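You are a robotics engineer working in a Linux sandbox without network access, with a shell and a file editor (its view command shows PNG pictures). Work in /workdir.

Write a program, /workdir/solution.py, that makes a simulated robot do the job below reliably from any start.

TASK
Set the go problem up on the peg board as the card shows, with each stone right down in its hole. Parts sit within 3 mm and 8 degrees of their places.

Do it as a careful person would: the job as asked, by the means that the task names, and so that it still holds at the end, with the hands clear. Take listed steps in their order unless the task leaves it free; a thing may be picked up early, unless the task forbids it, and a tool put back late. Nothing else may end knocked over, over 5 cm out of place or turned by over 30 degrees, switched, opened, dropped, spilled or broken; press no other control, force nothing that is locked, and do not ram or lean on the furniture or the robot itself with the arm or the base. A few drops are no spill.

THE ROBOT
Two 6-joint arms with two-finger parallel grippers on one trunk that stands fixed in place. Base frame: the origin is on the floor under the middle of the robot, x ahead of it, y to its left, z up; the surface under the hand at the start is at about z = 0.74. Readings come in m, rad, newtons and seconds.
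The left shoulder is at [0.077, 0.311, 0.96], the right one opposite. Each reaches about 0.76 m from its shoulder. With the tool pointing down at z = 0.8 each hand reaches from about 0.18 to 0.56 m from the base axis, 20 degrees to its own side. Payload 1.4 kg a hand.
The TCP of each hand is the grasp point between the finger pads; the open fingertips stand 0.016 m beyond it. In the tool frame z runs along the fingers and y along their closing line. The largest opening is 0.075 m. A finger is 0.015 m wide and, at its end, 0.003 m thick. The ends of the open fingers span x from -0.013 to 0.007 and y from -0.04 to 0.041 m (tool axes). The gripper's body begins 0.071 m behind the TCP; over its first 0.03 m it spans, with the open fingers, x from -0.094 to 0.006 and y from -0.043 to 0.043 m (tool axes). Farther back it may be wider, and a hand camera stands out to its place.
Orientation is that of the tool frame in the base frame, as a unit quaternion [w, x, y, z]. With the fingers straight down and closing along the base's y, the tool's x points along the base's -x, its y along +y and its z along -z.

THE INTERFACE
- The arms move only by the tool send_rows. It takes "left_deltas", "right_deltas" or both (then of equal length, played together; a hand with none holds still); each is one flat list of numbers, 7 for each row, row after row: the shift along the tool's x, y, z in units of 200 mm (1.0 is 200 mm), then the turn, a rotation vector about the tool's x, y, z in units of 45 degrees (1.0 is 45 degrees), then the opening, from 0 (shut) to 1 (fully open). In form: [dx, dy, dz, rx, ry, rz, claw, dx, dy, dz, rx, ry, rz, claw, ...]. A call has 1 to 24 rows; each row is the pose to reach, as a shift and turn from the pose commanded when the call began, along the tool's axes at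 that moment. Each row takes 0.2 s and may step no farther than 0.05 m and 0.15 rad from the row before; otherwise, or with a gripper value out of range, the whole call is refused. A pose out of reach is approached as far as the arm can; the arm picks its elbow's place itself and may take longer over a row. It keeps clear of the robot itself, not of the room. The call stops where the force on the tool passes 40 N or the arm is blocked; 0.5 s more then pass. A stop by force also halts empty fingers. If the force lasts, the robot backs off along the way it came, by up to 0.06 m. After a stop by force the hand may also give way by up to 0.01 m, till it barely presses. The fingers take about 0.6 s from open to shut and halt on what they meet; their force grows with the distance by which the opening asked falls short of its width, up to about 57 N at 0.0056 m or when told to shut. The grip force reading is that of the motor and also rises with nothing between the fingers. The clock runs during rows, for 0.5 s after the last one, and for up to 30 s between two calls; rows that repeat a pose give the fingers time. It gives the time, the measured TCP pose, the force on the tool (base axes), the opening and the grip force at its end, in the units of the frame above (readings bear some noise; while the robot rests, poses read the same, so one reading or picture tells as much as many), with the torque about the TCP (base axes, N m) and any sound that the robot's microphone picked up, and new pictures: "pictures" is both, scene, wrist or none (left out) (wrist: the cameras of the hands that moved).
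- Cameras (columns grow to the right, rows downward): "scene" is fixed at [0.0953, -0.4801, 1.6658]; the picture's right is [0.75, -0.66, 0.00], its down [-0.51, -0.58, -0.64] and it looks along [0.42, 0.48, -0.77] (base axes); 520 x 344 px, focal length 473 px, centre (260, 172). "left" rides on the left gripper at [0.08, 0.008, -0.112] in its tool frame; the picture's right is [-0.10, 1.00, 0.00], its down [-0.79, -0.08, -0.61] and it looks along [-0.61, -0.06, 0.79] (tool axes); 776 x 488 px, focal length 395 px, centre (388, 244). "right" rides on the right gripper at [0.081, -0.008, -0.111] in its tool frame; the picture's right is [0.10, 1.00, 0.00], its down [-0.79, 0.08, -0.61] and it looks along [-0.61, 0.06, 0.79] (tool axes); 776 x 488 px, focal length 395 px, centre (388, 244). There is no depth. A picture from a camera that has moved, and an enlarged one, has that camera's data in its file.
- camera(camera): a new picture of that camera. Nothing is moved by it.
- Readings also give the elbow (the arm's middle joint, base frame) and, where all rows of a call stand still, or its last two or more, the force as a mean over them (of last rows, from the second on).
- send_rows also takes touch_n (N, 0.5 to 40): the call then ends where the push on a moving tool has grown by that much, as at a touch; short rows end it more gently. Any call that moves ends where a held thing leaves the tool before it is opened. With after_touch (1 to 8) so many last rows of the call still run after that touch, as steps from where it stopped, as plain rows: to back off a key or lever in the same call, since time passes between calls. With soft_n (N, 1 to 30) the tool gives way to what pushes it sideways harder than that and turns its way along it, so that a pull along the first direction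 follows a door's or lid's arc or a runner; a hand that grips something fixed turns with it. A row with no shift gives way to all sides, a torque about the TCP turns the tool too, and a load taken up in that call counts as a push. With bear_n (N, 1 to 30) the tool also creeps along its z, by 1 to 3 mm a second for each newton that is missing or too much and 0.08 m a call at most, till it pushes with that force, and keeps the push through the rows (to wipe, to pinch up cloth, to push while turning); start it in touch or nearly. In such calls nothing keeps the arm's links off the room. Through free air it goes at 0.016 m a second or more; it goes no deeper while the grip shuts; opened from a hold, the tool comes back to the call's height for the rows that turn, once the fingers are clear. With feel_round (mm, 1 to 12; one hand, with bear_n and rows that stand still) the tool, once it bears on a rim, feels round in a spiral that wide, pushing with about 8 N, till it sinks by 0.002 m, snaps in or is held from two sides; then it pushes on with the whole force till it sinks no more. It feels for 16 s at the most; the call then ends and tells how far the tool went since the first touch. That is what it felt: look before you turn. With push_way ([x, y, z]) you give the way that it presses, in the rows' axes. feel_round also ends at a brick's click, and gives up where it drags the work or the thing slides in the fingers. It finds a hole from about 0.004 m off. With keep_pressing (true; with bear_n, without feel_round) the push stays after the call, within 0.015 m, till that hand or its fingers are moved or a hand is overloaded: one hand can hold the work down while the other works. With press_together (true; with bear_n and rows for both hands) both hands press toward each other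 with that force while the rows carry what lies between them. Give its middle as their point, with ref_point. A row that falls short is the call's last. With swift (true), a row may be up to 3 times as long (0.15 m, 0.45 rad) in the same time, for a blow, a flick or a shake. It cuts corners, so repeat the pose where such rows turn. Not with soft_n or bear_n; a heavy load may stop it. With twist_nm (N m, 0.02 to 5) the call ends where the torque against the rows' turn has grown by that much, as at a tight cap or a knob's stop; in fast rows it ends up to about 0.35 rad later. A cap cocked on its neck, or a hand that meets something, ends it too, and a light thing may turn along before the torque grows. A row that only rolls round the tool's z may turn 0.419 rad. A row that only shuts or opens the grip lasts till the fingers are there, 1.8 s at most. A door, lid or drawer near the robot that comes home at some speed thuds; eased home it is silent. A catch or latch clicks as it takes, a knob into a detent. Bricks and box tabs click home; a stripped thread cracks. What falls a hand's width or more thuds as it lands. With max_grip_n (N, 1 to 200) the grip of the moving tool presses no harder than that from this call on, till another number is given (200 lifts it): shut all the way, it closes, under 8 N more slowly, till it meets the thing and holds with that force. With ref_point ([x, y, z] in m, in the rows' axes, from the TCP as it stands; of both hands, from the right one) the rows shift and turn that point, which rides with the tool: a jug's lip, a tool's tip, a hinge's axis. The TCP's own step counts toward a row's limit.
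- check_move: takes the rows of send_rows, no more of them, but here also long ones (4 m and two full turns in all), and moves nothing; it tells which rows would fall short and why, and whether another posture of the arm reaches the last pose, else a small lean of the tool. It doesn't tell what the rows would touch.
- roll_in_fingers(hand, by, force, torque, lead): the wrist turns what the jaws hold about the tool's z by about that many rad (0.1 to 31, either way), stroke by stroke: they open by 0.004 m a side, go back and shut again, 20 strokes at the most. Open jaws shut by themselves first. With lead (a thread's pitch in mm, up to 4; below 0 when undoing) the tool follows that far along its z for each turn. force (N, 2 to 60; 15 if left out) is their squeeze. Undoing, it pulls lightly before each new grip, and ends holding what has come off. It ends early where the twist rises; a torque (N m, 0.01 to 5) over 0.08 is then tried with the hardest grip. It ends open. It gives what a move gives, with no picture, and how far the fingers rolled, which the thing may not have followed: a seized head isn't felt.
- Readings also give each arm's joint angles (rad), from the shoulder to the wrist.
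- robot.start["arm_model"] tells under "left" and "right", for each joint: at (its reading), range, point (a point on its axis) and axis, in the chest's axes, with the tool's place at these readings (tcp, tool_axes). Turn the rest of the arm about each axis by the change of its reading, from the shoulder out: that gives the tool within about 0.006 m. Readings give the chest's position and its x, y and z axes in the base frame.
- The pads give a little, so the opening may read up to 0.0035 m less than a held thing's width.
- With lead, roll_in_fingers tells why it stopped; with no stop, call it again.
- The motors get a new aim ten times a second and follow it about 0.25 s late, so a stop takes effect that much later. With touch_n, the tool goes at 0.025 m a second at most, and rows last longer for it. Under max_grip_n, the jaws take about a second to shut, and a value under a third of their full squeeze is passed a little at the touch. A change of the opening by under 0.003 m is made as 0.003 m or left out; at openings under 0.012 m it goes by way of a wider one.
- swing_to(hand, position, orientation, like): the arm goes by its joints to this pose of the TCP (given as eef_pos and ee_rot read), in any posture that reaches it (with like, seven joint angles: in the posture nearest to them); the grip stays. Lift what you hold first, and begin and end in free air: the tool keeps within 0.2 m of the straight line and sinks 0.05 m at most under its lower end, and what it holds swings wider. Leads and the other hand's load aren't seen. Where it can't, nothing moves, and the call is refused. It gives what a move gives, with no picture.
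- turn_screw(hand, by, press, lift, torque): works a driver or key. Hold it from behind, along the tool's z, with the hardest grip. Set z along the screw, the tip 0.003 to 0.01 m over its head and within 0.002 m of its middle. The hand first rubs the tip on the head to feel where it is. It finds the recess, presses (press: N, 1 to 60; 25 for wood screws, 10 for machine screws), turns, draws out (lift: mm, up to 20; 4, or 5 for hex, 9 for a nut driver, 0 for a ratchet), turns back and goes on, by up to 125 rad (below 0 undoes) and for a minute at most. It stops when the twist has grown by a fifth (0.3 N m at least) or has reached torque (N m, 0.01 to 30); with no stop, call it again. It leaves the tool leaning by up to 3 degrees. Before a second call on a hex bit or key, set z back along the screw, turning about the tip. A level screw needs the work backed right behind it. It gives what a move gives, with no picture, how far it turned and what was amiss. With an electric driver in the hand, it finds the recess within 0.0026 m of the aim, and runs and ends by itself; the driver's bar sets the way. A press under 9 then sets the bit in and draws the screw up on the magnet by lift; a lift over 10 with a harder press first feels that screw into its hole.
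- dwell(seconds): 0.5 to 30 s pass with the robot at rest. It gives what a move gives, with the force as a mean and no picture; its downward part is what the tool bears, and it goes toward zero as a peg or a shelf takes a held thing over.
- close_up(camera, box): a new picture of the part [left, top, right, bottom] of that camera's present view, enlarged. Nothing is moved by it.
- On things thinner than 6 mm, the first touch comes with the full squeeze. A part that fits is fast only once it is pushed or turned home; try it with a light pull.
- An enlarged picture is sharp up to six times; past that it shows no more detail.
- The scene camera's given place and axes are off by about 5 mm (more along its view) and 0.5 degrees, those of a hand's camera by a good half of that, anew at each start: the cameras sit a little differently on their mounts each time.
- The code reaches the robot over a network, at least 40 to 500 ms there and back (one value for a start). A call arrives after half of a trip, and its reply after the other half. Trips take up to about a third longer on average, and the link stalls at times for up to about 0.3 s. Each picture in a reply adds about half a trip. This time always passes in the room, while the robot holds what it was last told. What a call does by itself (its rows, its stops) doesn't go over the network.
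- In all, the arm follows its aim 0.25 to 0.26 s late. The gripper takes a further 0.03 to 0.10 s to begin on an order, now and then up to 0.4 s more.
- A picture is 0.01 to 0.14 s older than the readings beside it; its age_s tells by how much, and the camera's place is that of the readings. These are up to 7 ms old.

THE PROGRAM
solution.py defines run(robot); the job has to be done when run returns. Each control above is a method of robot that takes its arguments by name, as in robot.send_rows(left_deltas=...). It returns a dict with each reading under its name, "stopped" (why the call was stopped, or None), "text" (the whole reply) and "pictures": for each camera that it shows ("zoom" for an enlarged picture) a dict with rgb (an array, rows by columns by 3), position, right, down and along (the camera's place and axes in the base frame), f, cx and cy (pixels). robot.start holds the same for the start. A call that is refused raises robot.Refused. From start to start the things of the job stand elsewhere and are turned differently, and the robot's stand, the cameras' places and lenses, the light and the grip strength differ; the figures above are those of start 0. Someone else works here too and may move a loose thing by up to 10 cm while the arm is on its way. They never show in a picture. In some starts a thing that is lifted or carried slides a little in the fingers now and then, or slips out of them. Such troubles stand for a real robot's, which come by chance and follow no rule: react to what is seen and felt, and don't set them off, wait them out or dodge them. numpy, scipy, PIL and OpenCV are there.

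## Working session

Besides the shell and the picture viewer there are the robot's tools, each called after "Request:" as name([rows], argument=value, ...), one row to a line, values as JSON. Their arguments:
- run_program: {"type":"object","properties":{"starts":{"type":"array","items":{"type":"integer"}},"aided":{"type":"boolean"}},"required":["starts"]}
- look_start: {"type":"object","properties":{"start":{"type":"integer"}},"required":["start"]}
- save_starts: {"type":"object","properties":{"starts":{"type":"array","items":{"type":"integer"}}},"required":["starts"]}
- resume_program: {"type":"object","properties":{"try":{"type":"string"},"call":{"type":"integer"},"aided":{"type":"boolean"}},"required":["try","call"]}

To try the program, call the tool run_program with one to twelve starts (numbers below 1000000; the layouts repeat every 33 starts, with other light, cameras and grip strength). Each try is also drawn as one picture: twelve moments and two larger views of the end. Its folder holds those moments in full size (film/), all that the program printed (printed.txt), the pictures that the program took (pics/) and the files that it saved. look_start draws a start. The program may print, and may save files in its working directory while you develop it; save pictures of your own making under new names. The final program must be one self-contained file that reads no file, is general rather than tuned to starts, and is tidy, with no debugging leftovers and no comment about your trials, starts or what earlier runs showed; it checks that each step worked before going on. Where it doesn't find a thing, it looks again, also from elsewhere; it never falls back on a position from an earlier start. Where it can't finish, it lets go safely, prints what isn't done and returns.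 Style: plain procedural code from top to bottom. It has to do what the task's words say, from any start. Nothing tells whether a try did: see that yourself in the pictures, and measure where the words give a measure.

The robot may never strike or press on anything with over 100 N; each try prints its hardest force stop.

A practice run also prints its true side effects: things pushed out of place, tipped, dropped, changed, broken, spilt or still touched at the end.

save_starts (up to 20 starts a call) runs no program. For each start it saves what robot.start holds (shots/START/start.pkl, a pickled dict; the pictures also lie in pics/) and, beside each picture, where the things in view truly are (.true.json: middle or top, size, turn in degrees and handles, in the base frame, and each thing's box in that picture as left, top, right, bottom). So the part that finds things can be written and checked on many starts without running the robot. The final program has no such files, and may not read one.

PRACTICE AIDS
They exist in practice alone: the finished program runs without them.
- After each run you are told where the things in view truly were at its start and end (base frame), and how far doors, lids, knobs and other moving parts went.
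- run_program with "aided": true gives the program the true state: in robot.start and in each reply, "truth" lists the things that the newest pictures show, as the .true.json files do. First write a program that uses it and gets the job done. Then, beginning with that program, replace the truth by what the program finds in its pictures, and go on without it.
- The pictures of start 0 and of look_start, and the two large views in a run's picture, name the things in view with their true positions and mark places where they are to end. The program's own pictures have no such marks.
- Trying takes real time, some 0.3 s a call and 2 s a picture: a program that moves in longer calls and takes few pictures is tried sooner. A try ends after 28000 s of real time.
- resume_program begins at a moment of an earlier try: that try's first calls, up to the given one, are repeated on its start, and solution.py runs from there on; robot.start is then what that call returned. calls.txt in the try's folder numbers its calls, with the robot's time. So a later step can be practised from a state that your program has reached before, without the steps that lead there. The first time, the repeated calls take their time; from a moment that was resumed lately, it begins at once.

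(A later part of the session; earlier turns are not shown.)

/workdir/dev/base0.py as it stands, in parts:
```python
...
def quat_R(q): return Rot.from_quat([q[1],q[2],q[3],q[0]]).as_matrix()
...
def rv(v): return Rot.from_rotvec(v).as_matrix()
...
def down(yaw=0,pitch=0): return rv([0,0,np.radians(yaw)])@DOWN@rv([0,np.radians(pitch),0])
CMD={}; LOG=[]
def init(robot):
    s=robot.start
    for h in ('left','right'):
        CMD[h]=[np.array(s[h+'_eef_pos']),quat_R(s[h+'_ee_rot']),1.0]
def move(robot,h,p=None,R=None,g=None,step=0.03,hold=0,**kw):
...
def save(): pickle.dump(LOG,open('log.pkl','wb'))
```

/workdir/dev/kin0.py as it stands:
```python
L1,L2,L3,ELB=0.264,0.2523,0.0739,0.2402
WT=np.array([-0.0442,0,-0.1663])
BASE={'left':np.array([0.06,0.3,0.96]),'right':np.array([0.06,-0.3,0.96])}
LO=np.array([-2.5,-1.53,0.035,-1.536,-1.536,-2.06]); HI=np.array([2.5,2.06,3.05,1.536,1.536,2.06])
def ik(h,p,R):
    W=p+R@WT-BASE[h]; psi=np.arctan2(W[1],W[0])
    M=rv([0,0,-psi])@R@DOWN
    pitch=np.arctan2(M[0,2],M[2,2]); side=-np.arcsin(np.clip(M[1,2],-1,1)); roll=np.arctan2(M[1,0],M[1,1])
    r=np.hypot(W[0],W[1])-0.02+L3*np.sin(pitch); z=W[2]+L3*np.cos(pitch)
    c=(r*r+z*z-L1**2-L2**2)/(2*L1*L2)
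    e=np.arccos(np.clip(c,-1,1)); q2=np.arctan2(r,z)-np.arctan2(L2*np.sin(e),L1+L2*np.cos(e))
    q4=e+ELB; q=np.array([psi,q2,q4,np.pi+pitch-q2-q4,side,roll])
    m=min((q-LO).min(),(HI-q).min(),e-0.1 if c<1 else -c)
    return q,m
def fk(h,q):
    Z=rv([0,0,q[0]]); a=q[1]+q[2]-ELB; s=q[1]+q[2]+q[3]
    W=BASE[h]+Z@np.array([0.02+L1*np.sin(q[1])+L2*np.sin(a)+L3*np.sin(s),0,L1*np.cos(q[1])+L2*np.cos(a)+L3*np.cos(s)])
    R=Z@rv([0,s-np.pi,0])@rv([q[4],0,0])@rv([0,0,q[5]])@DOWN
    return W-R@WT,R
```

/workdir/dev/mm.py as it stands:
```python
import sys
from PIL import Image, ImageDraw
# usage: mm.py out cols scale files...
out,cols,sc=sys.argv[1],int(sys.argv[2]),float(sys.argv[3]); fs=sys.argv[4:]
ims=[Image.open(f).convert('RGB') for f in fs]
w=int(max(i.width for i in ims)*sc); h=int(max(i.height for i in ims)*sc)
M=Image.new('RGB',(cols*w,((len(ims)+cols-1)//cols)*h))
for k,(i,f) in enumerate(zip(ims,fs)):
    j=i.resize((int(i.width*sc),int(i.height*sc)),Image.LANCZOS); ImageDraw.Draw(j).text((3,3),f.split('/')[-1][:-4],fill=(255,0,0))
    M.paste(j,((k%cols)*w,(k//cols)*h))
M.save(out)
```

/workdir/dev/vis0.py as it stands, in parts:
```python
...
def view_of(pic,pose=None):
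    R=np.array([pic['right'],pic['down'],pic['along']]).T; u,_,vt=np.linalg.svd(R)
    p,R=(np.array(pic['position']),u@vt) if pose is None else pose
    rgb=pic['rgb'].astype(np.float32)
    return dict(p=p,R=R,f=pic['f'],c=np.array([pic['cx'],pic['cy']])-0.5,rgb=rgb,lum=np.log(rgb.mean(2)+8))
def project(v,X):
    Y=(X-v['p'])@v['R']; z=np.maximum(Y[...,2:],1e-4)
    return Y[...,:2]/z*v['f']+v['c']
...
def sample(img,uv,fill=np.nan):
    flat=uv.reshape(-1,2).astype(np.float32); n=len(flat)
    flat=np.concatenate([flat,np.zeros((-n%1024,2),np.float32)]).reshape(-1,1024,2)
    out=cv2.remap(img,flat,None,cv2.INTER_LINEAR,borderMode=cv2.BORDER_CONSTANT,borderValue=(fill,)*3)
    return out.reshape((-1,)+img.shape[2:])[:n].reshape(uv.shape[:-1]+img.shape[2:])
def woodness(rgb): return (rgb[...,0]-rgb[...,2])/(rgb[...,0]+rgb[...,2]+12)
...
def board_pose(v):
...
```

```bash
cd /workdir; cat > /tmp/t2.py <<'E'
exec(open('dev/base0.py').read()); exec(open('dev/kin0.py').read()); exec(open('dev/vis0.py').read())
np.set_printoptions(precision=2,suppress=True,linewidth=170)
D=pickle.load(open('/tmp/cal.pkl','rb'))
def qof(h,j):
    s=-1 if h=='left' else 1
    return np.array([s*j[0],j[1],j[3],j[4],-s*(j[5]-np.pi/2),-s*j[6]])
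def frames(h,q):
    Z=rv([0,0,q[0]]); a=q[1]+q[2]-ELB; s=q[1]+q[2]+q[3]
    S=BASE[h]+Z@[0.02,0,0]; E=S+Z@[L1*np.sin(q[1]),0,L1*np.cos(q[1])]; K=E+Z@[L2*np.sin(a),0,L2*np.cos(a)]; W=K+Z@[L3*np.sin(s),0,L3*np.cos(s)]
    p,R=fk(h,q); y=Z[:,1]
    return [BASE[h],S,E,K,W,W],[np.array([0,0,1.]),y,y,y,(Z@rv([0,s-np.pi,0]))[:,0],-R[:,2]],p,R
def torques(h,q):
    P,A,p,R=frames(h,q)
    ms=[(1,1.3,(P[1]+P[2])/2),(2,1.0,(P[2]+P[3])/2),(3,0.45,(P[3]+P[4])/2),(4,0.4,P[4]+R[:,2]*0.02),(5,0.6,p+R@[-0.035,0,-0.08])]
    return np.array([sum(np.cross(c-P[j],[0,0,-9.81*m])@A[j] for k,m,c in ms if k>=j) for j in range(6)])
for (s,h),L in D.items():
    T=[t for t in L[0]['r']['truth'] if t['name']=='go board'][0]; Bc=np.r_[T['centre'][:2],0.76]; yaw=np.radians(T['yaw']+90)
    Q=[ik(h,np.array(d['r'][h+'_eef_pos']),quat_R(d['r'][h+'_ee_rot']))[0] for d in L]
    Q=[(q+qof(h,d['r'][h+'_joint angles']))/2 for q,d in zip(Q,L)]
    TQ=[torques(h,q) for q in Q]; SG=[np.sign(q-qof(h,d['prev'])) for q,d in zip(Q,L)]
    cp=np.mean([fk(h,q)[1].T@(d['vp']-fk(h,q)[0]) for q,d in zip(Q,L)],0); cR=Rot.from_matrix([fk(h,q)[1].T@d['vR'] for q,d in zip(Q,L)]).mean().as_matrix()
    def res(x,mode,wp=1,raw=False):
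        o=[]
        for q,tq,sg,d in zip(Q,TQ,SG,L):
            dq=x[:6].copy()
            if 'g' in mode: dq=dq+x[15:21]*tq
            if 'b' in mode: dq=dq+x[21:27]*np.tanh(tq/0.05)
            if 's' in mode: dq=dq+x[27:33]*sg
            if 'k' in mode: dq=dq+x[33:39]*(q-np.mean(Q,0))
            p,R=fk(h,q+dq); p=p+R@(cp+x[6:9]); R=R@rv(x[9:12])@cR
            Rb=rv([0,0,yaw+x[14]]); e=Rb.T@(p-Bc-[x[12],x[13],0])-d['p']; e[:2]=(e[:2]+0.015)%0.03-0.015
            o.append(np.r_[wp*e/0.0005,Rot.from_matrix(R@(Rb@d['R']).T).as_rotvec()/0.001])
        if raw: return np.array(o)
        return np.r_[np.ravel(o),x/np.r_[[0.05]*6,[0.003]*3,[0.006]*3,0.0005,0.0005,0.005,[0.02]*6,[0.02]*6,[0.02]*6,[0.02]*6]]
    print(s,h,'raw deg',np.degrees(res(np.zeros(39),'',raw=True)[:,3:]*0.001).mean(0),cp*1e3)
    x=least_squares(res,np.zeros(39),args=('',0)).x
    for mode in ('','g','gb','gbs','gbsk'):
        x=least_squares(res,x,args=(mode,),loss='soft_l1').x; o=res(x,mode,raw=True)
        print('  ',mode.ljust(4),'rms mm',(o[:,:3]*0.5).std(0),'deg',np.degrees(o[:,3:]*0.001).std(0),'off',np.degrees(x[:6]),'cam',x[6:9]*1e3,np.degrees(x[9:12]))
    print('     g',np.degrees(x[15:21]),'b',np.degrees(x[21:27]),'s',np.degrees(x[27:33]),'k',x[33:39]*100)
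E
python3 /tmp/t2.py
```

```text
0 right raw deg [ 0.14 -0.63  3.82] [  80.68   -8.85 -110.31]
        rms mm [0.57 0.56 0.8 ] deg [0.17 0.12 0.18] off [ 0.05  0.16  0.25 -0.11 -0.85 -3.58] cam [-1.85  1.45 -7.86] [ 0.08  0.13 -0.  ]
   g    rms mm [0.59 0.58 0.79] deg [0.17 0.07 0.16] off [ 0.05 -0.43  0.48 -0.08 -0.77 -3.59] cam [-1.63  1.53 -6.57] [ 0.13  0.1  -0.  ]
   gb   rms mm [0.56 0.6  0.76] deg [0.15 0.07 0.15] off [ 0.06 -0.32  0.08 -0.58 -0.79 -3.62] cam [-1.78  1.49 -6.93] [ 0.12  0.11 -0.  ]
   gbs  rms mm [0.57 0.6  0.7 ] deg [0.15 0.06 0.14] off [ 0.05 -0.46  0.68 -0.44 -0.79 -3.64] cam [-1.75  1.48 -6.94] [ 0.12  0.1  -0.  ]
   gbsk rms mm [0.43 0.61 0.69] deg [0.14 0.06 0.12] off [ 0.07 -0.74  1.06 -0.21 -0.78 -3.61] cam [-1.85  1.39 -6.45] [ 0.13  0.16 -0.  ]
     g [-0.    0.07 -0.13  0.33 -0.23 -0.01] b [-0.   -0.12  0.16  0.01  0.23 -0.36] s [-0.05 -0.06  0.01  0.03 -0.06 -0.03] k [ 0.91 -0.19 -0.31 -0.5   0.9   0.07]
0 left raw deg [-4.48  1.12  4.  ] [  79.64    8.05 -110.88]
        rms mm [0.94 0.57 0.78] deg [0.14 0.18 0.16] off [-1.44  0.47 -0.09  1.25  3.65 -3.7 ] cam [-3.69 -2.82 -1.07] [0.36 0.16 0.09]
   g    rms mm [0.82 0.61 0.77] deg [0.13 0.11 0.15] off [-1.43  0.3  -1.45  1.31  3.64 -3.74] cam [-3.53 -2.87  0.06] [0.35 0.05 0.09]
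   gb   rms mm [0.73 0.61 0.79] deg [0.12 0.09 0.15] off [-1.48  0.18 -0.59  1.28  3.66 -3.61] cam [-3.49 -2.9   0.24] [0.3  0.04 0.09]
   gbs  rms mm [0.73 0.59 0.67] deg [0.09 0.08 0.14] off [-1.47 -0.07 -0.49  1.29  3.68 -3.59] cam [-3.44 -2.85  0.15] [0.32 0.08 0.09]
   gbsk rms mm [0.76 0.58 0.65] deg [0.09 0.08 0.14] off [-1.5  -0.57 -0.24  1.36  3.69 -3.6 ] cam [-3.45 -2.99  0.99] [0.32 0.09 0.09]
     g [-0.    0.08  0.05  0.18 -0.49 -0.01] b [ 0.   -0.09 -0.04  0.14  0.12 -0.04] s [-0.02 -0.05  0.02 -0.06 -0.08 -0.04] k [ 0.73 -0.28  0.07  0.02  0.05  0.04]
6 right raw deg [ 3.42 -4.22 -1.42] [  79.69   -7.34 -110.73]
        rms mm [0.86 0.61 1.46] deg [0.26 0.27 0.11] off [-0.41  0.87 -0.53  4.89 -0.29  2.13] cam [-0.34  0.84 -2.73] [-0.13  0.32 -0.05]
   g    rms mm [0.95 0.56 1.49] deg [0.22 0.24 0.11] off [-0.33 -0.15 -1.73  4.86 -0.28  1.95] cam [-0.33  0.93 -1.39] [-0.09  0.29 -0.05]
   gb   rms mm [0.91 0.53 1.44] deg [0.23 0.23 0.11] off [-0.32 -0.01 -1.6   4.75 -0.27  1.92] cam [-0.37  0.92 -1.59] [-0.04  0.28 -0.05]
   gbs  rms mm [0.86 0.53 1.4 ] deg [0.23 0.22 0.11] off [-0.33  0.02 -1.39  4.73 -0.24  2.01] cam [-0.35  0.89 -1.73] [-0.04  0.29 -0.05]
   gbsk rms mm [0.93 0.51 1.27] deg [0.22 0.22 0.09] off [-0.25  0.33 -0.54  4.53 -0.27  2.04] cam [-0.34  0.92 -1.68] [-0.07  0.27 -0.05]
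     g [-0.   -0.02  0.19  0.03 -1.18  0.01] b [-0.    0.05 -0.08  0.16  0.03  0.18] s [-0.02 -0.02 -0.02 -0.   -0.09 -0.09] k [ 0.48  0.02 -0.96 -0.66 -0.82  0.03]
6 left raw deg [-0.97  0.58  2.03] [  80.46    8.18 -111.35]
        rms mm [0.79 0.63 0.77] deg [0.16 0.17 0.15] off [-0.2   0.21  0.35 -0.44  0.59 -2.21] cam [0.87 0.   2.15] [ 0.18 -0.09  0.03]
   g    rms mm [0.71 0.63 0.76] deg [0.15 0.08 0.15] off [-0.19  0.   -1.08 -0.39  0.59 -2.29] cam [ 0.96 -0.07  3.24] [ 0.17 -0.16  0.03]
   gb   rms mm [0.64 0.63 0.8 ] deg [0.15 0.07 0.15] off [-0.2  -0.1  -0.36 -0.41  0.59 -2.24] cam [ 0.97 -0.03  3.44] [ 0.13 -0.17  0.03]
   gbs  rms mm [0.66 0.62 0.66] deg [0.1  0.05 0.15] off [-0.2  -0.61  0.54 -0.35  0.61 -2.15] cam [ 1.04 -0.02  3.44] [ 0.13 -0.13  0.03]
   gbsk rms mm [0.63 0.63 0.63] deg [0.1  0.05 0.14] off [-0.21  0.04  0.68 -0.38  0.61 -2.15] cam [ 1.07 -0.06  3.83] [ 0.13 -0.11  0.03]
     g [ 0.   -0.01 -0.07  0.31 -0.64  0.01] b [0.   0.01 0.11 0.08 0.12 0.2 ] s [-0.   -0.09  0.07 -0.01 -0.11 -0.07] k [ 0.53  0.74 -0.39 -0.18  0.22  0.08]
20 right raw deg [ 1.78 -1.63 -0.11] [  79.73   -8.64 -110.61]
        rms mm [0.62 0.74 1.41] deg [0.32 0.25 0.11] off [-0.03  0.39  0.14  2.   -0.59  0.35] cam [ 3.16 -0.9  -2.69] [ 0.13 -0.2   0.02]
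   g    rms mm [0.56 0.7  1.39] deg [0.32 0.16 0.11] off [-0.01 -0.12 -1.22  2.14 -0.66  0.34] cam [ 3.48 -0.86 -0.96] [ 0.14 -0.29  0.01]
   gb   rms mm [0.57 0.71 1.38] deg [0.33 0.14 0.11] off [-0.01 -0.1  -0.85  2.07 -0.66  0.33] cam [ 3.56 -0.89 -0.95] [ 0.13 -0.26  0.02]
   gbs  rms mm [0.64 0.66 1.02] deg [0.19 0.19 0.1 ] off [-0.04 -0.53 -0.5   1.97 -0.67  0.34] cam [ 3.48 -0.9  -1.95] [ 0.14 -0.19  0.02]
   gbsk rms mm [0.64 0.68 0.94] deg [0.19 0.17 0.09] off [ 0.04  0.96 -0.64  1.93 -0.66  0.38] cam [ 3.5  -0.98 -1.7 ] [ 0.14 -0.18  0.02]
     g [ 0.   -0.1   0.18  0.39 -1.85 -0.  ] b [ 0.    0.15 -0.1   0.1   0.04 -0.01] s [-0.1  -0.16  0.05  0.06 -0.25 -0.09] k [ 0.62  2.43 -0.15 -0.17  0.1   0.03]
20 left raw deg [-1.09  0.61  1.96] [  79.67    8.41 -110.89]
        rms mm [0.74 0.72 0.74] deg [0.17 0.15 0.17] off [-0.26  0.65 -0.46 -0.06  0.59 -1.87] cam [-0.11 -2.09 -2.39] [-0.01  0.18  0.07]
   g    rms mm [0.74 0.69 0.69] deg [0.16 0.13 0.16] off [-0.26  0.88 -1.15 -0.03  0.58 -1.87] cam [-0.12 -2.13 -2.36] [-0.05  0.14  0.07]
   gb   rms mm [0.73 0.69 0.68] deg [0.17 0.13 0.16] off [-0.27  0.82 -1.23  1.16  0.61 -1.87] cam [-0.12 -2.18 -2.26] [-0.05  0.11  0.07]
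   gbs  rms mm [0.73 0.63 0.61] deg [0.14 0.09 0.13] off [-0.23  0.67 -1.97  1.09  0.6  -1.93] cam [-0.3  -2.34 -2.28] [0.01 0.12 0.08]
   gbsk rms mm [0.71 0.64 0.56] deg [0.14 0.09 0.14] off [-0.23 -0.64 -0.93  0.88  0.6  -1.94] cam [-0.23 -2.29 -1.82] [0.01 0.15 0.08]
     g [-0.    0.13  0.12  0.04 -0.29  0.02] b [-0.   -0.1  -0.14 -0.87  0.18  0.4 ] s [-0.09 -0.03 -0.01 -0.07 -0.13 -0.01] k [ 0.38 -1.71 -0.24 -0.21  0.81  0.08]
```

```bash
cd /workdir; sed -i 's/^    print(f"t=\(.*\))$/    print(f"t=\1,file=OUT,flush=True)/' dev/base0.py; sed -i 's/^CMD={}; LOG=\[\]/CMD={}; LOG=[]; OUT=open("out.txt","w") if "runs" in os.getcwd() else None/' dev/base0.py
cat dev/base0.py dev/kin0.py dev/vis0.py > solution.py; cat >> solution.py <<'E'
def zoom(robot,h,r,X,w):
    u=project(view_of(r['pictures'][h]),np.array(X)); hh=w*488/776
    z=robot.close_up(camera=h,box=[int(max(0,u[0]-w/2)),int(max(0,u[1]-hh/2)),int(u[0]+w/2),int(max(0,u[1]-hh/2)+hh)]); z['zoom_of']=h; LOG.append(z)
def run(robot):
    init(robot)
    r=move(robot,'right',[0.40,-0.325,0.80],down(0,-52),1.0,hold=3,pictures='wrist'); zoom(robot,'right',r,[0.435,-0.325,0.752],190)
    r=move(robot,'right',[0.44,-0.25,0.81],down(0,-52),1.0,hold=3,pictures='wrist'); zoom(robot,'right',r,[0.455,-0.229,0.762],190)
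    r=move(robot,'right',[0.44,-0.08,0.83],down(0,0),1.0,hold=3,pictures='wrist')
    zoom(robot,'right',r,[0.44,-0.08,0.814],260)
    for g in (0.6,0.25,0.0):
        r=move(robot,'right',None,None,g,hold=5,pictures='wrist'); zoom(robot,'right',r,[0.44,-0.08,0.814],260)
    r=move(robot,'left',[0.44,0.10,0.85],down(-90,-55),1.0,hold=3,pictures='wrist')
    for yaw in (0,45,90):
        move(robot,'right',[0.44,-0.08,0.82],down(yaw,0),0.25,hold=3,pictures='wrist')
        r=robot.camera(camera='left'); LOG.append(r); zoom(robot,'left',r,[0.45,-0.08,0.85],380); zoom(robot,'left',r,[0.44,-0.08,0.82],150)
    move(robot,'left',[0.35,0.3,0.95],down(),1.0)
    p=np.array([0.46,-0.05,0.80]); R=down(20,-25)
    move(robot,'right',p+[0,0,0.03],R,0.25); move(robot,'right',p,R,0.25,pictures='wrist')
    for k in range(2): move(robot,'right',p,hold=3,pictures='wrist')
    for ax in range(3):
        for d in (1,1,1,1,1,-1,-1,-1,-1,-1,-1,-1,2,2,-2):
            p=p+np.eye(3)[ax]*d*0.001; move(robot,'right',p,pictures='wrist')
    for k in range(4):
        move(robot,'right',p+[0,0,0.015],pictures='wrist')
        move(robot,'right',p,step=0.003,pictures='wrist')
    save()
E
```

```text
(no output)
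```

Request:
run_program(starts=[0])

```text
start 0: the program ran to its end; ended at 100 s after 83 calls; force stops 0; side effects: none; picture: runs/006_start0/film.png
truly, at the start (base frame, m): go board middle [0.524, -0.03, 0.75], turned -92.0 degrees; black go stone middle [0.491, 0.263, 0.762], turned 101.0 degrees; black go stone middle [0.5, 0.22, 0.762], turned 101.0 degrees; black go stone middle [0.534, 0.271, 0.762], turned 101.0 degrees; black go stone middle [0.543, 0.228, 0.762], turned 101.0 degrees; black go stone middle [0.578, 0.28, 0.762], turned 101.0 degrees; black go stone middle [0.586, 0.237, 0.762], turned 101.0 degrees; white go stone middle [0.455, -0.229, 0.762], turned 90.0 degrees; white go stone middle [0.499, -0.229, 0.762], turned 90.0 degrees; white go stone middle [0.499, -0.273, 0.762], turned 90.0 degrees; white go stone middle [0.543, -0.229, 0.762], turned 90.0 degrees; white go stone middle [0.543, -0.273, 0.762], turned 90.0 degrees; white go stone middle [0.587, -0.23, 0.762], turned 90.0 degrees; white stone rack middle [0.521, -0.251, 0.75], turned -90.0 degrees; black stone rack middle [0.56, 0.254, 0.75], turned -79.0 degrees
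truly, at the end (base frame, m): go board middle [0.524, -0.03, 0.75], turned -92.0 degrees; black go stone middle [0.491, 0.263, 0.762], turned 101.0 degrees; black go stone middle [0.5, 0.22, 0.762], turned 101.0 degrees; black go stone middle [0.534, 0.271, 0.762], turned 101.0 degrees; black go stone middle [0.543, 0.228, 0.762], turned 101.0 degrees; black go stone middle [0.578, 0.28, 0.762], turned 101.0 degrees; black go stone middle [0.586, 0.237, 0.762], turned 101.0 degrees; white go stone middle [0.455, -0.229, 0.762], turned 90.0 degrees; white go stone middle [0.435, -0.325, 0.752], turned -104.0 degrees; white go stone middle [0.499, -0.229, 0.762], turned 90.0 degrees; white go stone middle [0.499, -0.273, 0.762], turned 90.0 degrees; white go stone middle [0.543, -0.229, 0.762], turned 90.0 degrees; white go stone middle [0.543, -0.273, 0.762], turned 90.0 degrees; white go stone middle [0.587, -0.23, 0.762], turned 90.0 degrees; white stone rack middle [0.521, -0.251, 0.75], turned -90.0 degrees; black stone rack middle [0.56, 0.254, 0.75], turned -79.0 degrees
```

```bash
cd /workdir; ls runs/006_start0/pics/*zoom.png | tr '\n' ' '; Z=($(ls runs/006_start0/pics/*zoom.png)); python3 dev/mm.py v.png 2 1 ${Z[0]} ${Z[1]} ${Z[6]} ${Z[7]} ${Z[10]} ${Z[11]}
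cat > /tmp/t.py <<'E'
exec(open('dev/base0.py').read()); exec(open('dev/kin0.py').read()); exec(open('dev/vis0.py').read())
np.set_printoptions(precision=1,suppress=True,linewidth=160)
L=pickle.load(open('runs/006_start0/log.pkl','rb'))
L=L[-56:]; ref=None
for r in L:
    v=view_of(r['pictures']['right']); b=board_pose(v)[0]
    Rt=quat_R(r['right_ee_rot'])
    if ref is None: T=v['R'].T@(np.array(r['right_eef_pos'])-v['p'])
    t=b['p']+b['R']@T
    if ref is None: ref=(t,r['cmd'][1],np.array(r['right_eef_pos']),b['R'])
    e=t-ref[0]-(r['cmd'][1]-ref[1]); e[:2]=(e[:2]+0.015)%0.03-0.015
    print('cmd',(r['cmd'][1]-ref[1])*1e3,'true-cmd',e*1e3,'read-cmd',(r['right_eef_pos']-r['cmd'][1])*1e3,'rot',np.degrees(Rot.from_matrix(b['R']@ref[3].T).as_rotvec()),np.array(r['right_force']))
E
python3 /tmp/t.py
```

```text
runs/006_start0/pics/002_zoom.png runs/006_start0/pics/005_zoom.png runs/006_start0/pics/007_zoom.png runs/006_start0/pics/010_zoom.png runs/006_start0/pics/012_zoom.png runs/006_start0/pics/015_zoom.png runs/006_start0/pics/020_zoom.png runs/006_start0/pics/021_zoom.png runs/006_start0/pics/024_zoom.png runs/006_start0/pics/025_zoom.png runs/006_start0/pics/029_zoom.png runs/006_start0/pics/030_zoom.png cmd [0. 0. 0.] true-cmd [0. 0. 0.] read-cmd [0.  0.8 0.5] rot [0. 0. 0.] [0.5 0.6 1.6]
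cmd [0. 0. 0.] true-cmd [-0.2 -0.1 -0.1] read-cmd [-0.2  0.7  0.3] rot [-0.   0.1  0. ] [0.2 0.  0.7]
cmd [0. 0. 0.] true-cmd [-0.3 -0.  -0.1] read-cmd [-0.3  0.7  0.2] rot [-0.1  0.1 -0.1] [0.  0.9 1.2]
cmd [1. 0. 0.] true-cmd [-1.2 -0.4 -0.7] read-cmd [-0.9  0.9  0. ] rot [0.  0.  0.1] [-2.8 -2.6  1. ]
cmd [2. 0. 0.] true-cmd [-1.5 -0.1 -1.4] read-cmd [-0.8  0.5 -0.6] rot [ 0.  0. -0.] [-2.5 -2.3  0.5]
cmd [3. 0. 0.] true-cmd [-0.6  0.4 -0.7] read-cmd [-0.2  1.1 -0.2] rot [ 0.1 -0.2 -0.1] [-3.8 -2.1  1.1]
cmd [4. 0. 0.] true-cmd [-0.3  0.3 -0.4] read-cmd [0.  0.5 0.5] rot [ 0.1 -0.3 -0.1] [-2.7 -1.7  0.4]
cmd [5. 0. 0.] true-cmd [-0.6  0.9  0.1] read-cmd [0.4 0.8 0.6] rot [ 0.1 -0.2 -0.2] [-4.9 -3.1 -0.2]
cmd [4. 0. 0.] true-cmd [ 0.2  0.  -1.1] read-cmd [ 0.6  0.3 -0.1] rot [ 0.1 -0.2 -0.2] [1.2 0.8 0.9]
cmd [3. 0. 0.] true-cmd [ 1.  -0.5 -1.4] read-cmd [ 1.4  0.  -0.4] rot [ 0.1 -0.2 -0.2] [0.  0.8 1.2]
cmd [2. 0. 0.] true-cmd [ 0.8 -1.4 -2.5] read-cmd [ 1.   0.1 -1.4] rot [ 0.  -0.  -0.2] [2.2 1.  0.6]
cmd [1. 0. 0.] true-cmd [-0.4 -2.8 -4.7] read-cmd [-0.8 -0.9 -3.3] rot [-0.3  0.4 -0.2] [ 3.2  1.2 -0.7]
cmd [0. 0. 0.] true-cmd [ 0.  -3.2 -4.5] read-cmd [-0.7 -0.9 -2.9] rot [-0.3  0.4 -0.2] [ 2.2  1.8 -0.3]
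cmd [-1.  0.  0.] true-cmd [ 0.3 -3.3 -4.4] read-cmd [-0.5 -0.7 -2.8] rot [-0.3  0.4 -0.2] [ 3.  1. -2.]
cmd [-2.  0.  0.] true-cmd [-0.7 -3.2 -4. ] read-cmd [-1.7 -0.8 -2.6] rot [-0.3  0.4 -0.1] [ 3.5  1.1 -0.1]
cmd [0. 0. 0.] true-cmd [-0.2 -1.4 -1.5] read-cmd [-0.1 -0.2 -0.2] rot [-0.1 -0.  -0.1] [-2.4 -0.8  0.5]
cmd [2. 0. 0.] true-cmd [ 0.5  0.2 -0.1] read-cmd [0.8 0.9 0.8] rot [ 0.2 -0.3 -0. ] [-3.2 -1.6  0.9]
cmd [0. 0. 0.] true-cmd [ 0.3 -1.3 -2.5] read-cmd [ 0.2 -0.2 -1.3] rot [-0.   0.1 -0.1] [ 3.   2.  -0.1]
cmd [0. 1. 0.] true-cmd [ 0.2 -2.4 -2.6] read-cmd [ 0.2 -1.2 -1.4] rot [-0.  0. -0.] [ 2.1  1.  -1.2]
cmd [0. 2. 0.] true-cmd [ 0.2 -3.1 -2.2] read-cmd [-0.3 -1.  -1.2] rot [-0.1  0.1 -0.1] [-0.1 -0.7 -0.1]
cmd [0. 3. 0.] true-cmd [ 1.2 -2.7 -1.2] read-cmd [ 0.5  0.  -0.3] rot [ 0.1 -0.2 -0. ] [-2.6 -3.9  1.3]
cmd [0. 4. 0.] true-cmd [ 1.5 -3.1 -0.6] read-cmd [ 0.8 -0.5  0.6] rot [ 0.1 -0.2  0. ] [-2.  -0.8 -0.1]
cmd [0. 5. 0.] true-cmd [ 0.9 -2.9 -0.5] read-cmd [ 0.4 -0.3  0.4] rot [ 0.2 -0.3  0. ] [-3.1 -2.1 -0.1]
cmd [0. 4. 0.] true-cmd [ 1.1 -1.5 -0.4] read-cmd [0.8 0.1 0.6] rot [ 0.1 -0.2 -0. ] [-1.9 -1.4  0.9]
cmd [0. 3. 0.] true-cmd [ 1.1 -0.6 -0.4] read-cmd [0.8 1.1 0.5] rot [ 0.1 -0.2 -0. ] [-2.3 -1.2  1.2]
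cmd [0. 2. 0.] true-cmd [-0.1 -0.5 -1.6] read-cmd [ 0.4  0.1 -0.3] rot [ 0. -0. -0.] [ 1.9  2.  -0.5]
cmd [0. 1. 0.] true-cmd [-1.5 -0.5 -2.7] read-cmd [-1.2  0.1 -1.6] rot [-0.1  0.2 -0. ] [ 1.8  1.4 -0.8]
cmd [0. 0. 0.] true-cmd [-1.9 -0.7 -3.6] read-cmd [-1.3 -0.3 -2.2] rot [-0.3  0.4 -0.2] [ 2.5  3.  -0.7]
cmd [ 0. -1.  0.] true-cmd [-1.9  0.1 -3.6] read-cmd [-1.3  0.6 -2.3] rot [-0.2  0.3 -0.1] [2.3 1.9 0. ]
cmd [ 0. -2.  0.] true-cmd [-1.9 -0.3 -4.3] read-cmd [-1.5  0.3 -2.8] rot [-0.3  0.3 -0.2] [ 2.4  2.2 -0.5]
cmd [0. 0. 0.] true-cmd [-2.  -2.4 -3.9] read-cmd [-1.6 -0.8 -2.5] rot [-0.2  0.3 -0.2] [ 0.3  0.1 -0.8]
cmd [0. 2. 0.] true-cmd [ 0.5 -2.8 -1.9] read-cmd [-0.1 -0.4 -0.9] rot [ 0.  -0.  -0.2] [-0.9 -0.1 -0.7]
cmd [0. 0. 0.] true-cmd [-0.5 -1.4 -2.6] read-cmd [-0.4 -0.1 -1.5] rot [-0.1  0.1 -0.2] [ 1.6  2.  -0.6]
cmd [0. 0. 1.] true-cmd [-0.5 -1.4 -3.5] read-cmd [-0.1 -0.4 -2. ] rot [-0.1  0.1 -0.2] [ 2.   1.8 -0.8]
cmd [0. 0. 2.] true-cmd [-0.2 -1.2 -4. ] read-cmd [-0.2  0.3 -2.5] rot [-0.1  0.  -0.2] [ 2.2  0.6 -1. ]
cmd [0. 0. 3.] true-cmd [-0.6 -1.1 -2.7] read-cmd [-0.2  0.4 -1.4] rot [-0.  -0.  -0.3] [3.6 2.1 0.4]
cmd [0. 0. 4.] true-cmd [-0.2 -1.1 -3.4] read-cmd [ 0.1 -0.5 -1.9] rot [-0.1  0.  -0.2] [-0.3  0.5 -1.9]
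cmd [0. 0. 5.] true-cmd [-0.5 -1.4 -4.3] read-cmd [-0.4 -0.3 -2.8] rot [-0.1  0.1 -0.2] [-0.3 -0.1 -2.1]
cmd [0. 0. 4.] true-cmd [-0.5 -1.4 -3.3] read-cmd [-0.6  0.  -1.8] rot [-0.1  0.  -0.2] [ 1.3  0.6 -0.4]
cmd [0. 0. 3.] true-cmd [-0.8 -1.5 -2.6] read-cmd [-0.9 -0.3 -1.3] rot [-0.2  0.1 -0.2] [ 1.7  1.6 -0.4]
cmd [0. 0. 2.] true-cmd [-1.1 -1.8 -2.2] read-cmd [-1.2 -0.9 -1.3] rot [-0.1  0.1 -0.2] [1.2 1.2 1.4]
cmd [0. 0. 1.] true-cmd [-1.2 -1.9 -1.8] read-cmd [-1.4 -1.  -0.8] rot [-0.1  0.1 -0.2] [2.1 1.8 0.3]
cmd [0. 0. 0.] true-cmd [-1.4 -2.1 -0.9] read-cmd [-1.4 -1.2 -0.3] rot [-0.1  0.2 -0.2] [-2.  -0.7  1.2]
cmd [ 0.  0. -1.] true-cmd [-1.1 -1.9 -1.3] read-cmd [-1.5  0.  -0.7] rot [-0.2  0.2 -0.2] [-2.2 -2.1  1.3]
cmd [ 0.  0. -2.] true-cmd [-0.5 -1.4 -1.1] read-cmd [-0.7 -0.2 -0.6] rot [-0.1  0.1 -0.2] [-1.9 -0.5  0.9]
cmd [0. 0. 0.] true-cmd [-0.1 -1.1 -3. ] read-cmd [-0.6  0.6 -1.8] rot [-0.1  0.  -0.2] [-1.4 -1.   0.3]
cmd [0. 0. 2.] true-cmd [-0.5 -1.3 -4.4] read-cmd [-0.5  0.4 -3.1] rot [-0.2  0.1 -0.2] [-0.2 -0.1 -1.8]
cmd [0. 0. 0.] true-cmd [-0.3 -1.4 -2.5] read-cmd [-0.9  0.6 -1.5] rot [-0.1  0.1 -0.2] [1.9 0.1 0. ]
cmd [ 0.  0. 15.] true-cmd [-0.4 -1.1 -4.1] read-cmd [-0.4  0.9 -2.8] rot [-0.1  0.1 -0.2] [-0.4 -1.  -1.4]
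cmd [0. 0. 0.] true-cmd [-0.5 -1.5 -0.5] read-cmd [-0.4 -0.9 -0.1] rot [-0.  -0.  -0.2] [0.1 0.7 1.4]
cmd [ 0.  0. 15.] true-cmd [-1.3 -2.1 -4.6] read-cmd [-1.2 -0.5 -2.8] rot [-0.1  0.1 -0.2] [ 0.4  0.1 -1.8]
cmd [0. 0. 0.] true-cmd [-0.1 -1.2 -0.2] read-cmd [-0.5  0.2  0.4] rot [-0.  -0.  -0.2] [ 0.5 -0.1  1.8]
cmd [ 0.  0. 15.] true-cmd [ 0.  -1.1 -5.3] read-cmd [-0.1  0.6 -3.5] rot [-0.1  0.1 -0.2] [-0.3  0.1 -1.8]
cmd [0. 0. 0.] true-cmd [-0.1 -1.3  0.8] read-cmd [-0.4  0.2  1.5] rot [-0.  -0.  -0.2] [-0.7 -1.1  0. ]
cmd [ 0.  0. 15.] true-cmd [-0.7 -1.6 -4.5] read-cmd [-0.8  0.2 -2.8] rot [-0.1  0.1 -0.2] [-1.7 -1.7 -0.8]
cmd [0. 0. 0.] true-cmd [-0.2 -1.2  0.7] read-cmd [-0.3  0.   1.2] rot [-0.1  0.  -0.2] [-0.1 -0.5  0.9]
```

View /workdir/v.png

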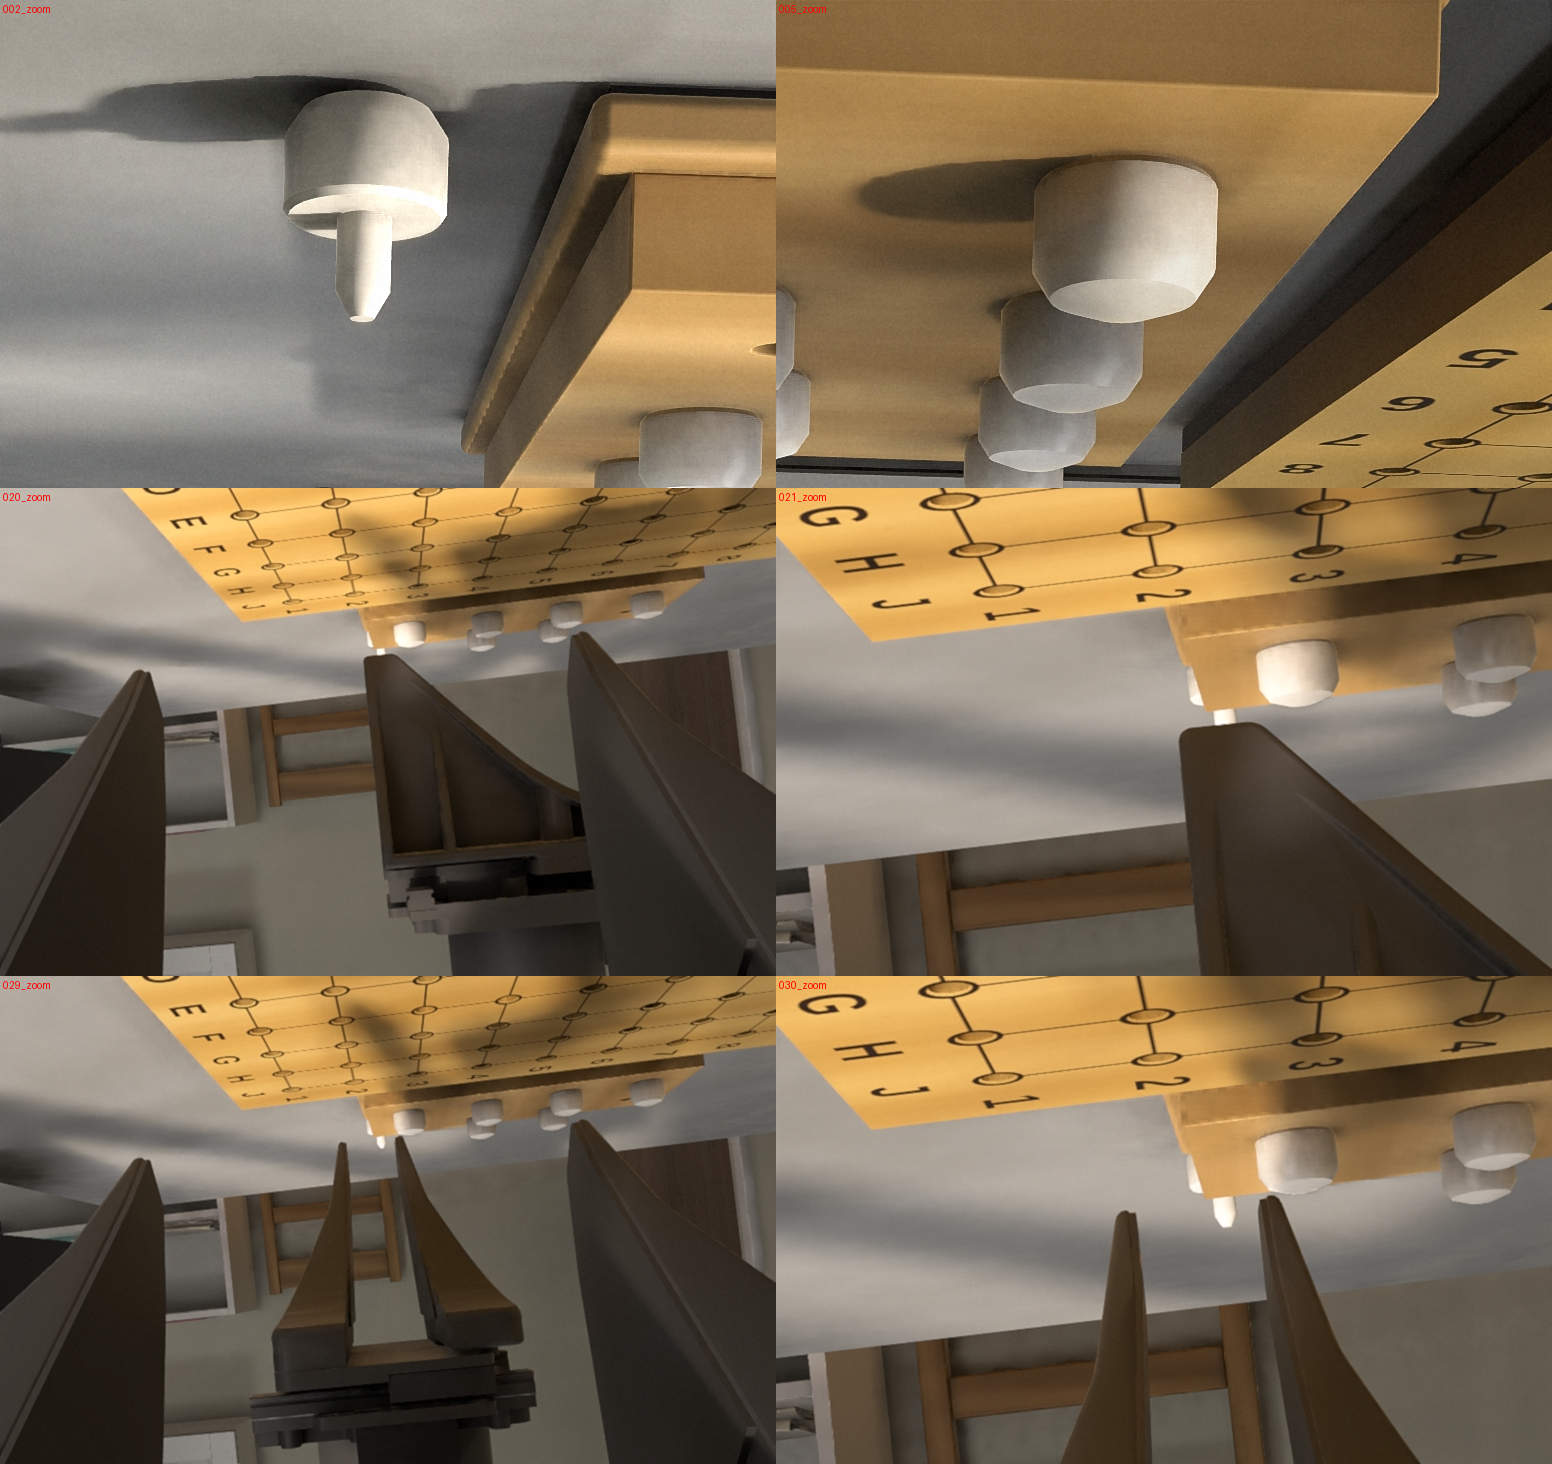

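```bash
cd /workdir
cat > /tmp/t.py <<'E'
exec(open('dev/base0.py').read()); exec(open('dev/kin0.py').read()); exec(open('dev/vis0.py').read())
from PIL import Image, ImageDraw
np.set_printoptions(precision=2,suppress=True,linewidth=160)
L=pickle.load(open('runs/006_start0/log.pkl','rb'))
for i,r in enumerate(L[:28]): print(i,list(r['pictures']),r.get('right_opening'),end='; ')
print()
Bc=np.array([0.524,-0.03,0.76]); Rb=rv([0,0,np.radians(-2)])
def world(r,h,guess=None):
    v=view_of(r['pictures'][h],guess); b=board_pose(v)[0]
    e=Rb.T@(v['p']-Bc)-b['p']; k=np.round(e/0.03)*0.03; k[2]=0
    print(h,'resid',(e-k)*1e3)
    return dict(b,p=Bc+Rb@(b['p']+k),R=Rb@b['R']),v
# apex in right cam
def apex(v,guess):
    g=project(v,guess).astype(int); lum=np.exp(v['lum']); w=woodness(v['rgb'])
    return g
ims=[]
r=L[4]; b,v=world(r,'right'); Rt=quat_R(r['right_ee_rot']); Rc=Rt.T@v['R']
z=L[5]['pictures']['zoom']; Image.fromarray(z['rgb']).save('/tmp/z1.png'); print(z['f'],z['cx'],z['cy'])
vl=view_of(L[14]['pictures']['left'])
ql=ik('left',np.array(L[12]['left_eef_pos']),quat_R(L[12]['left_ee_rot']))[0]; p0,R0=fk('left',ql); p1,R1=fk('left',ql+np.radians([-1.44,0.47,-0.09,1.25,3.65,-3.7]))
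guess=(p1+R1@(R0.T@(vl['p']-p0)+[-0.0037,-0.0028,-0.001]),R1@rv(np.radians([0.36,0.16,0.09]))@R0.T@vl['R'])
try: bl,_=world(L[14],'left',guess)
except Exception as e: print(e); bl=dict(vl,p=guess[0],R=guess[1])
for k,i in enumerate((13,21)):
    b,v=world(L[i],'right'); R=b['R']@Rc.T; p=b['p']-R@(np.array([80.68-1.85,-8.85+1.45,-110.31-7.0])*1e-3)
    for j,(span,res) in ((2,(0.13,0.0003)),(3,(0.039,0.00009))):
        z=view_of(L[i+j]['pictures']['zoom'],(bl['p'],bl['R']))
        a=np.arange(0,span,res)
        if k==0: A,Bz=np.meshgrid(0.25*span-a,0.022-span+a); X=np.stack([A,A*0+0.0095,Bz],-1)
        else: A,Bz=np.meshgrid(0.5*span-a,0.022-span+a); X=np.stack([A*0+0.006,A,Bz],-1)
        im=sample(z['rgb'],project(z,p+X@R.T),0); im=Image.fromarray((255*(im/255)**0.6).astype(np.uint8)); d=ImageDraw.Draw(im)
        st=0.02 if j==2 else 0.005
        for t in np.arange(-0.2,0.2,st):
            x=(A[0,0]-t)/res; y=(t-Bz[0,0])/res; d.line([x,0,x,500],fill=(0,200,0)); d.line([0,y,500,y],fill=(0,200,0)); d.text((x+2,2),f'{t*1e3:.0f}',fill=(255,0,0)); d.text((2,y),f'{t*1e3:.0f}',fill=(255,0,0))
        ims.append(np.array(im)[:433,:433])
Image.fromarray(np.hstack(ims)).save('v.png')
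E
python3 /tmp/t.py
```

```text
0 ['right'] 0.075; 1 ['zoom'] None; 2 ['right'] 0.075; 3 ['zoom'] None; 4 ['right'] 0.075; 5 ['zoom'] None; 6 ['right'] 0.045; 7 ['zoom'] None; 8 ['right'] 0.019; 9 ['zoom'] None; 10 ['right'] 0.0; 11 ['zoom'] None; 12 ['left'] 0.0; 13 ['right'] 0.019; 14 ['left'] None; 15 ['zoom'] None; 16 ['zoom'] None; 17 ['right'] 0.019; 18 ['left'] None; 19 ['zoom'] None; 20 ['zoom'] None; 21 ['right'] 0.019; 22 ['left'] None; 23 ['zoom'] None; 24 ['zoom'] None; 25 [] 0.019; 26 [] 0.019; 27 ['right'] 0.019; 
right resid [ 0.75 -8.22 -4.84]
1175.3 370.1 357.1
left resid [-5.58  1.51 -1.68]
right resid [ 0.17 -7.77 -5.12]
right resid [ 9.52  0.26 -7.32]
```

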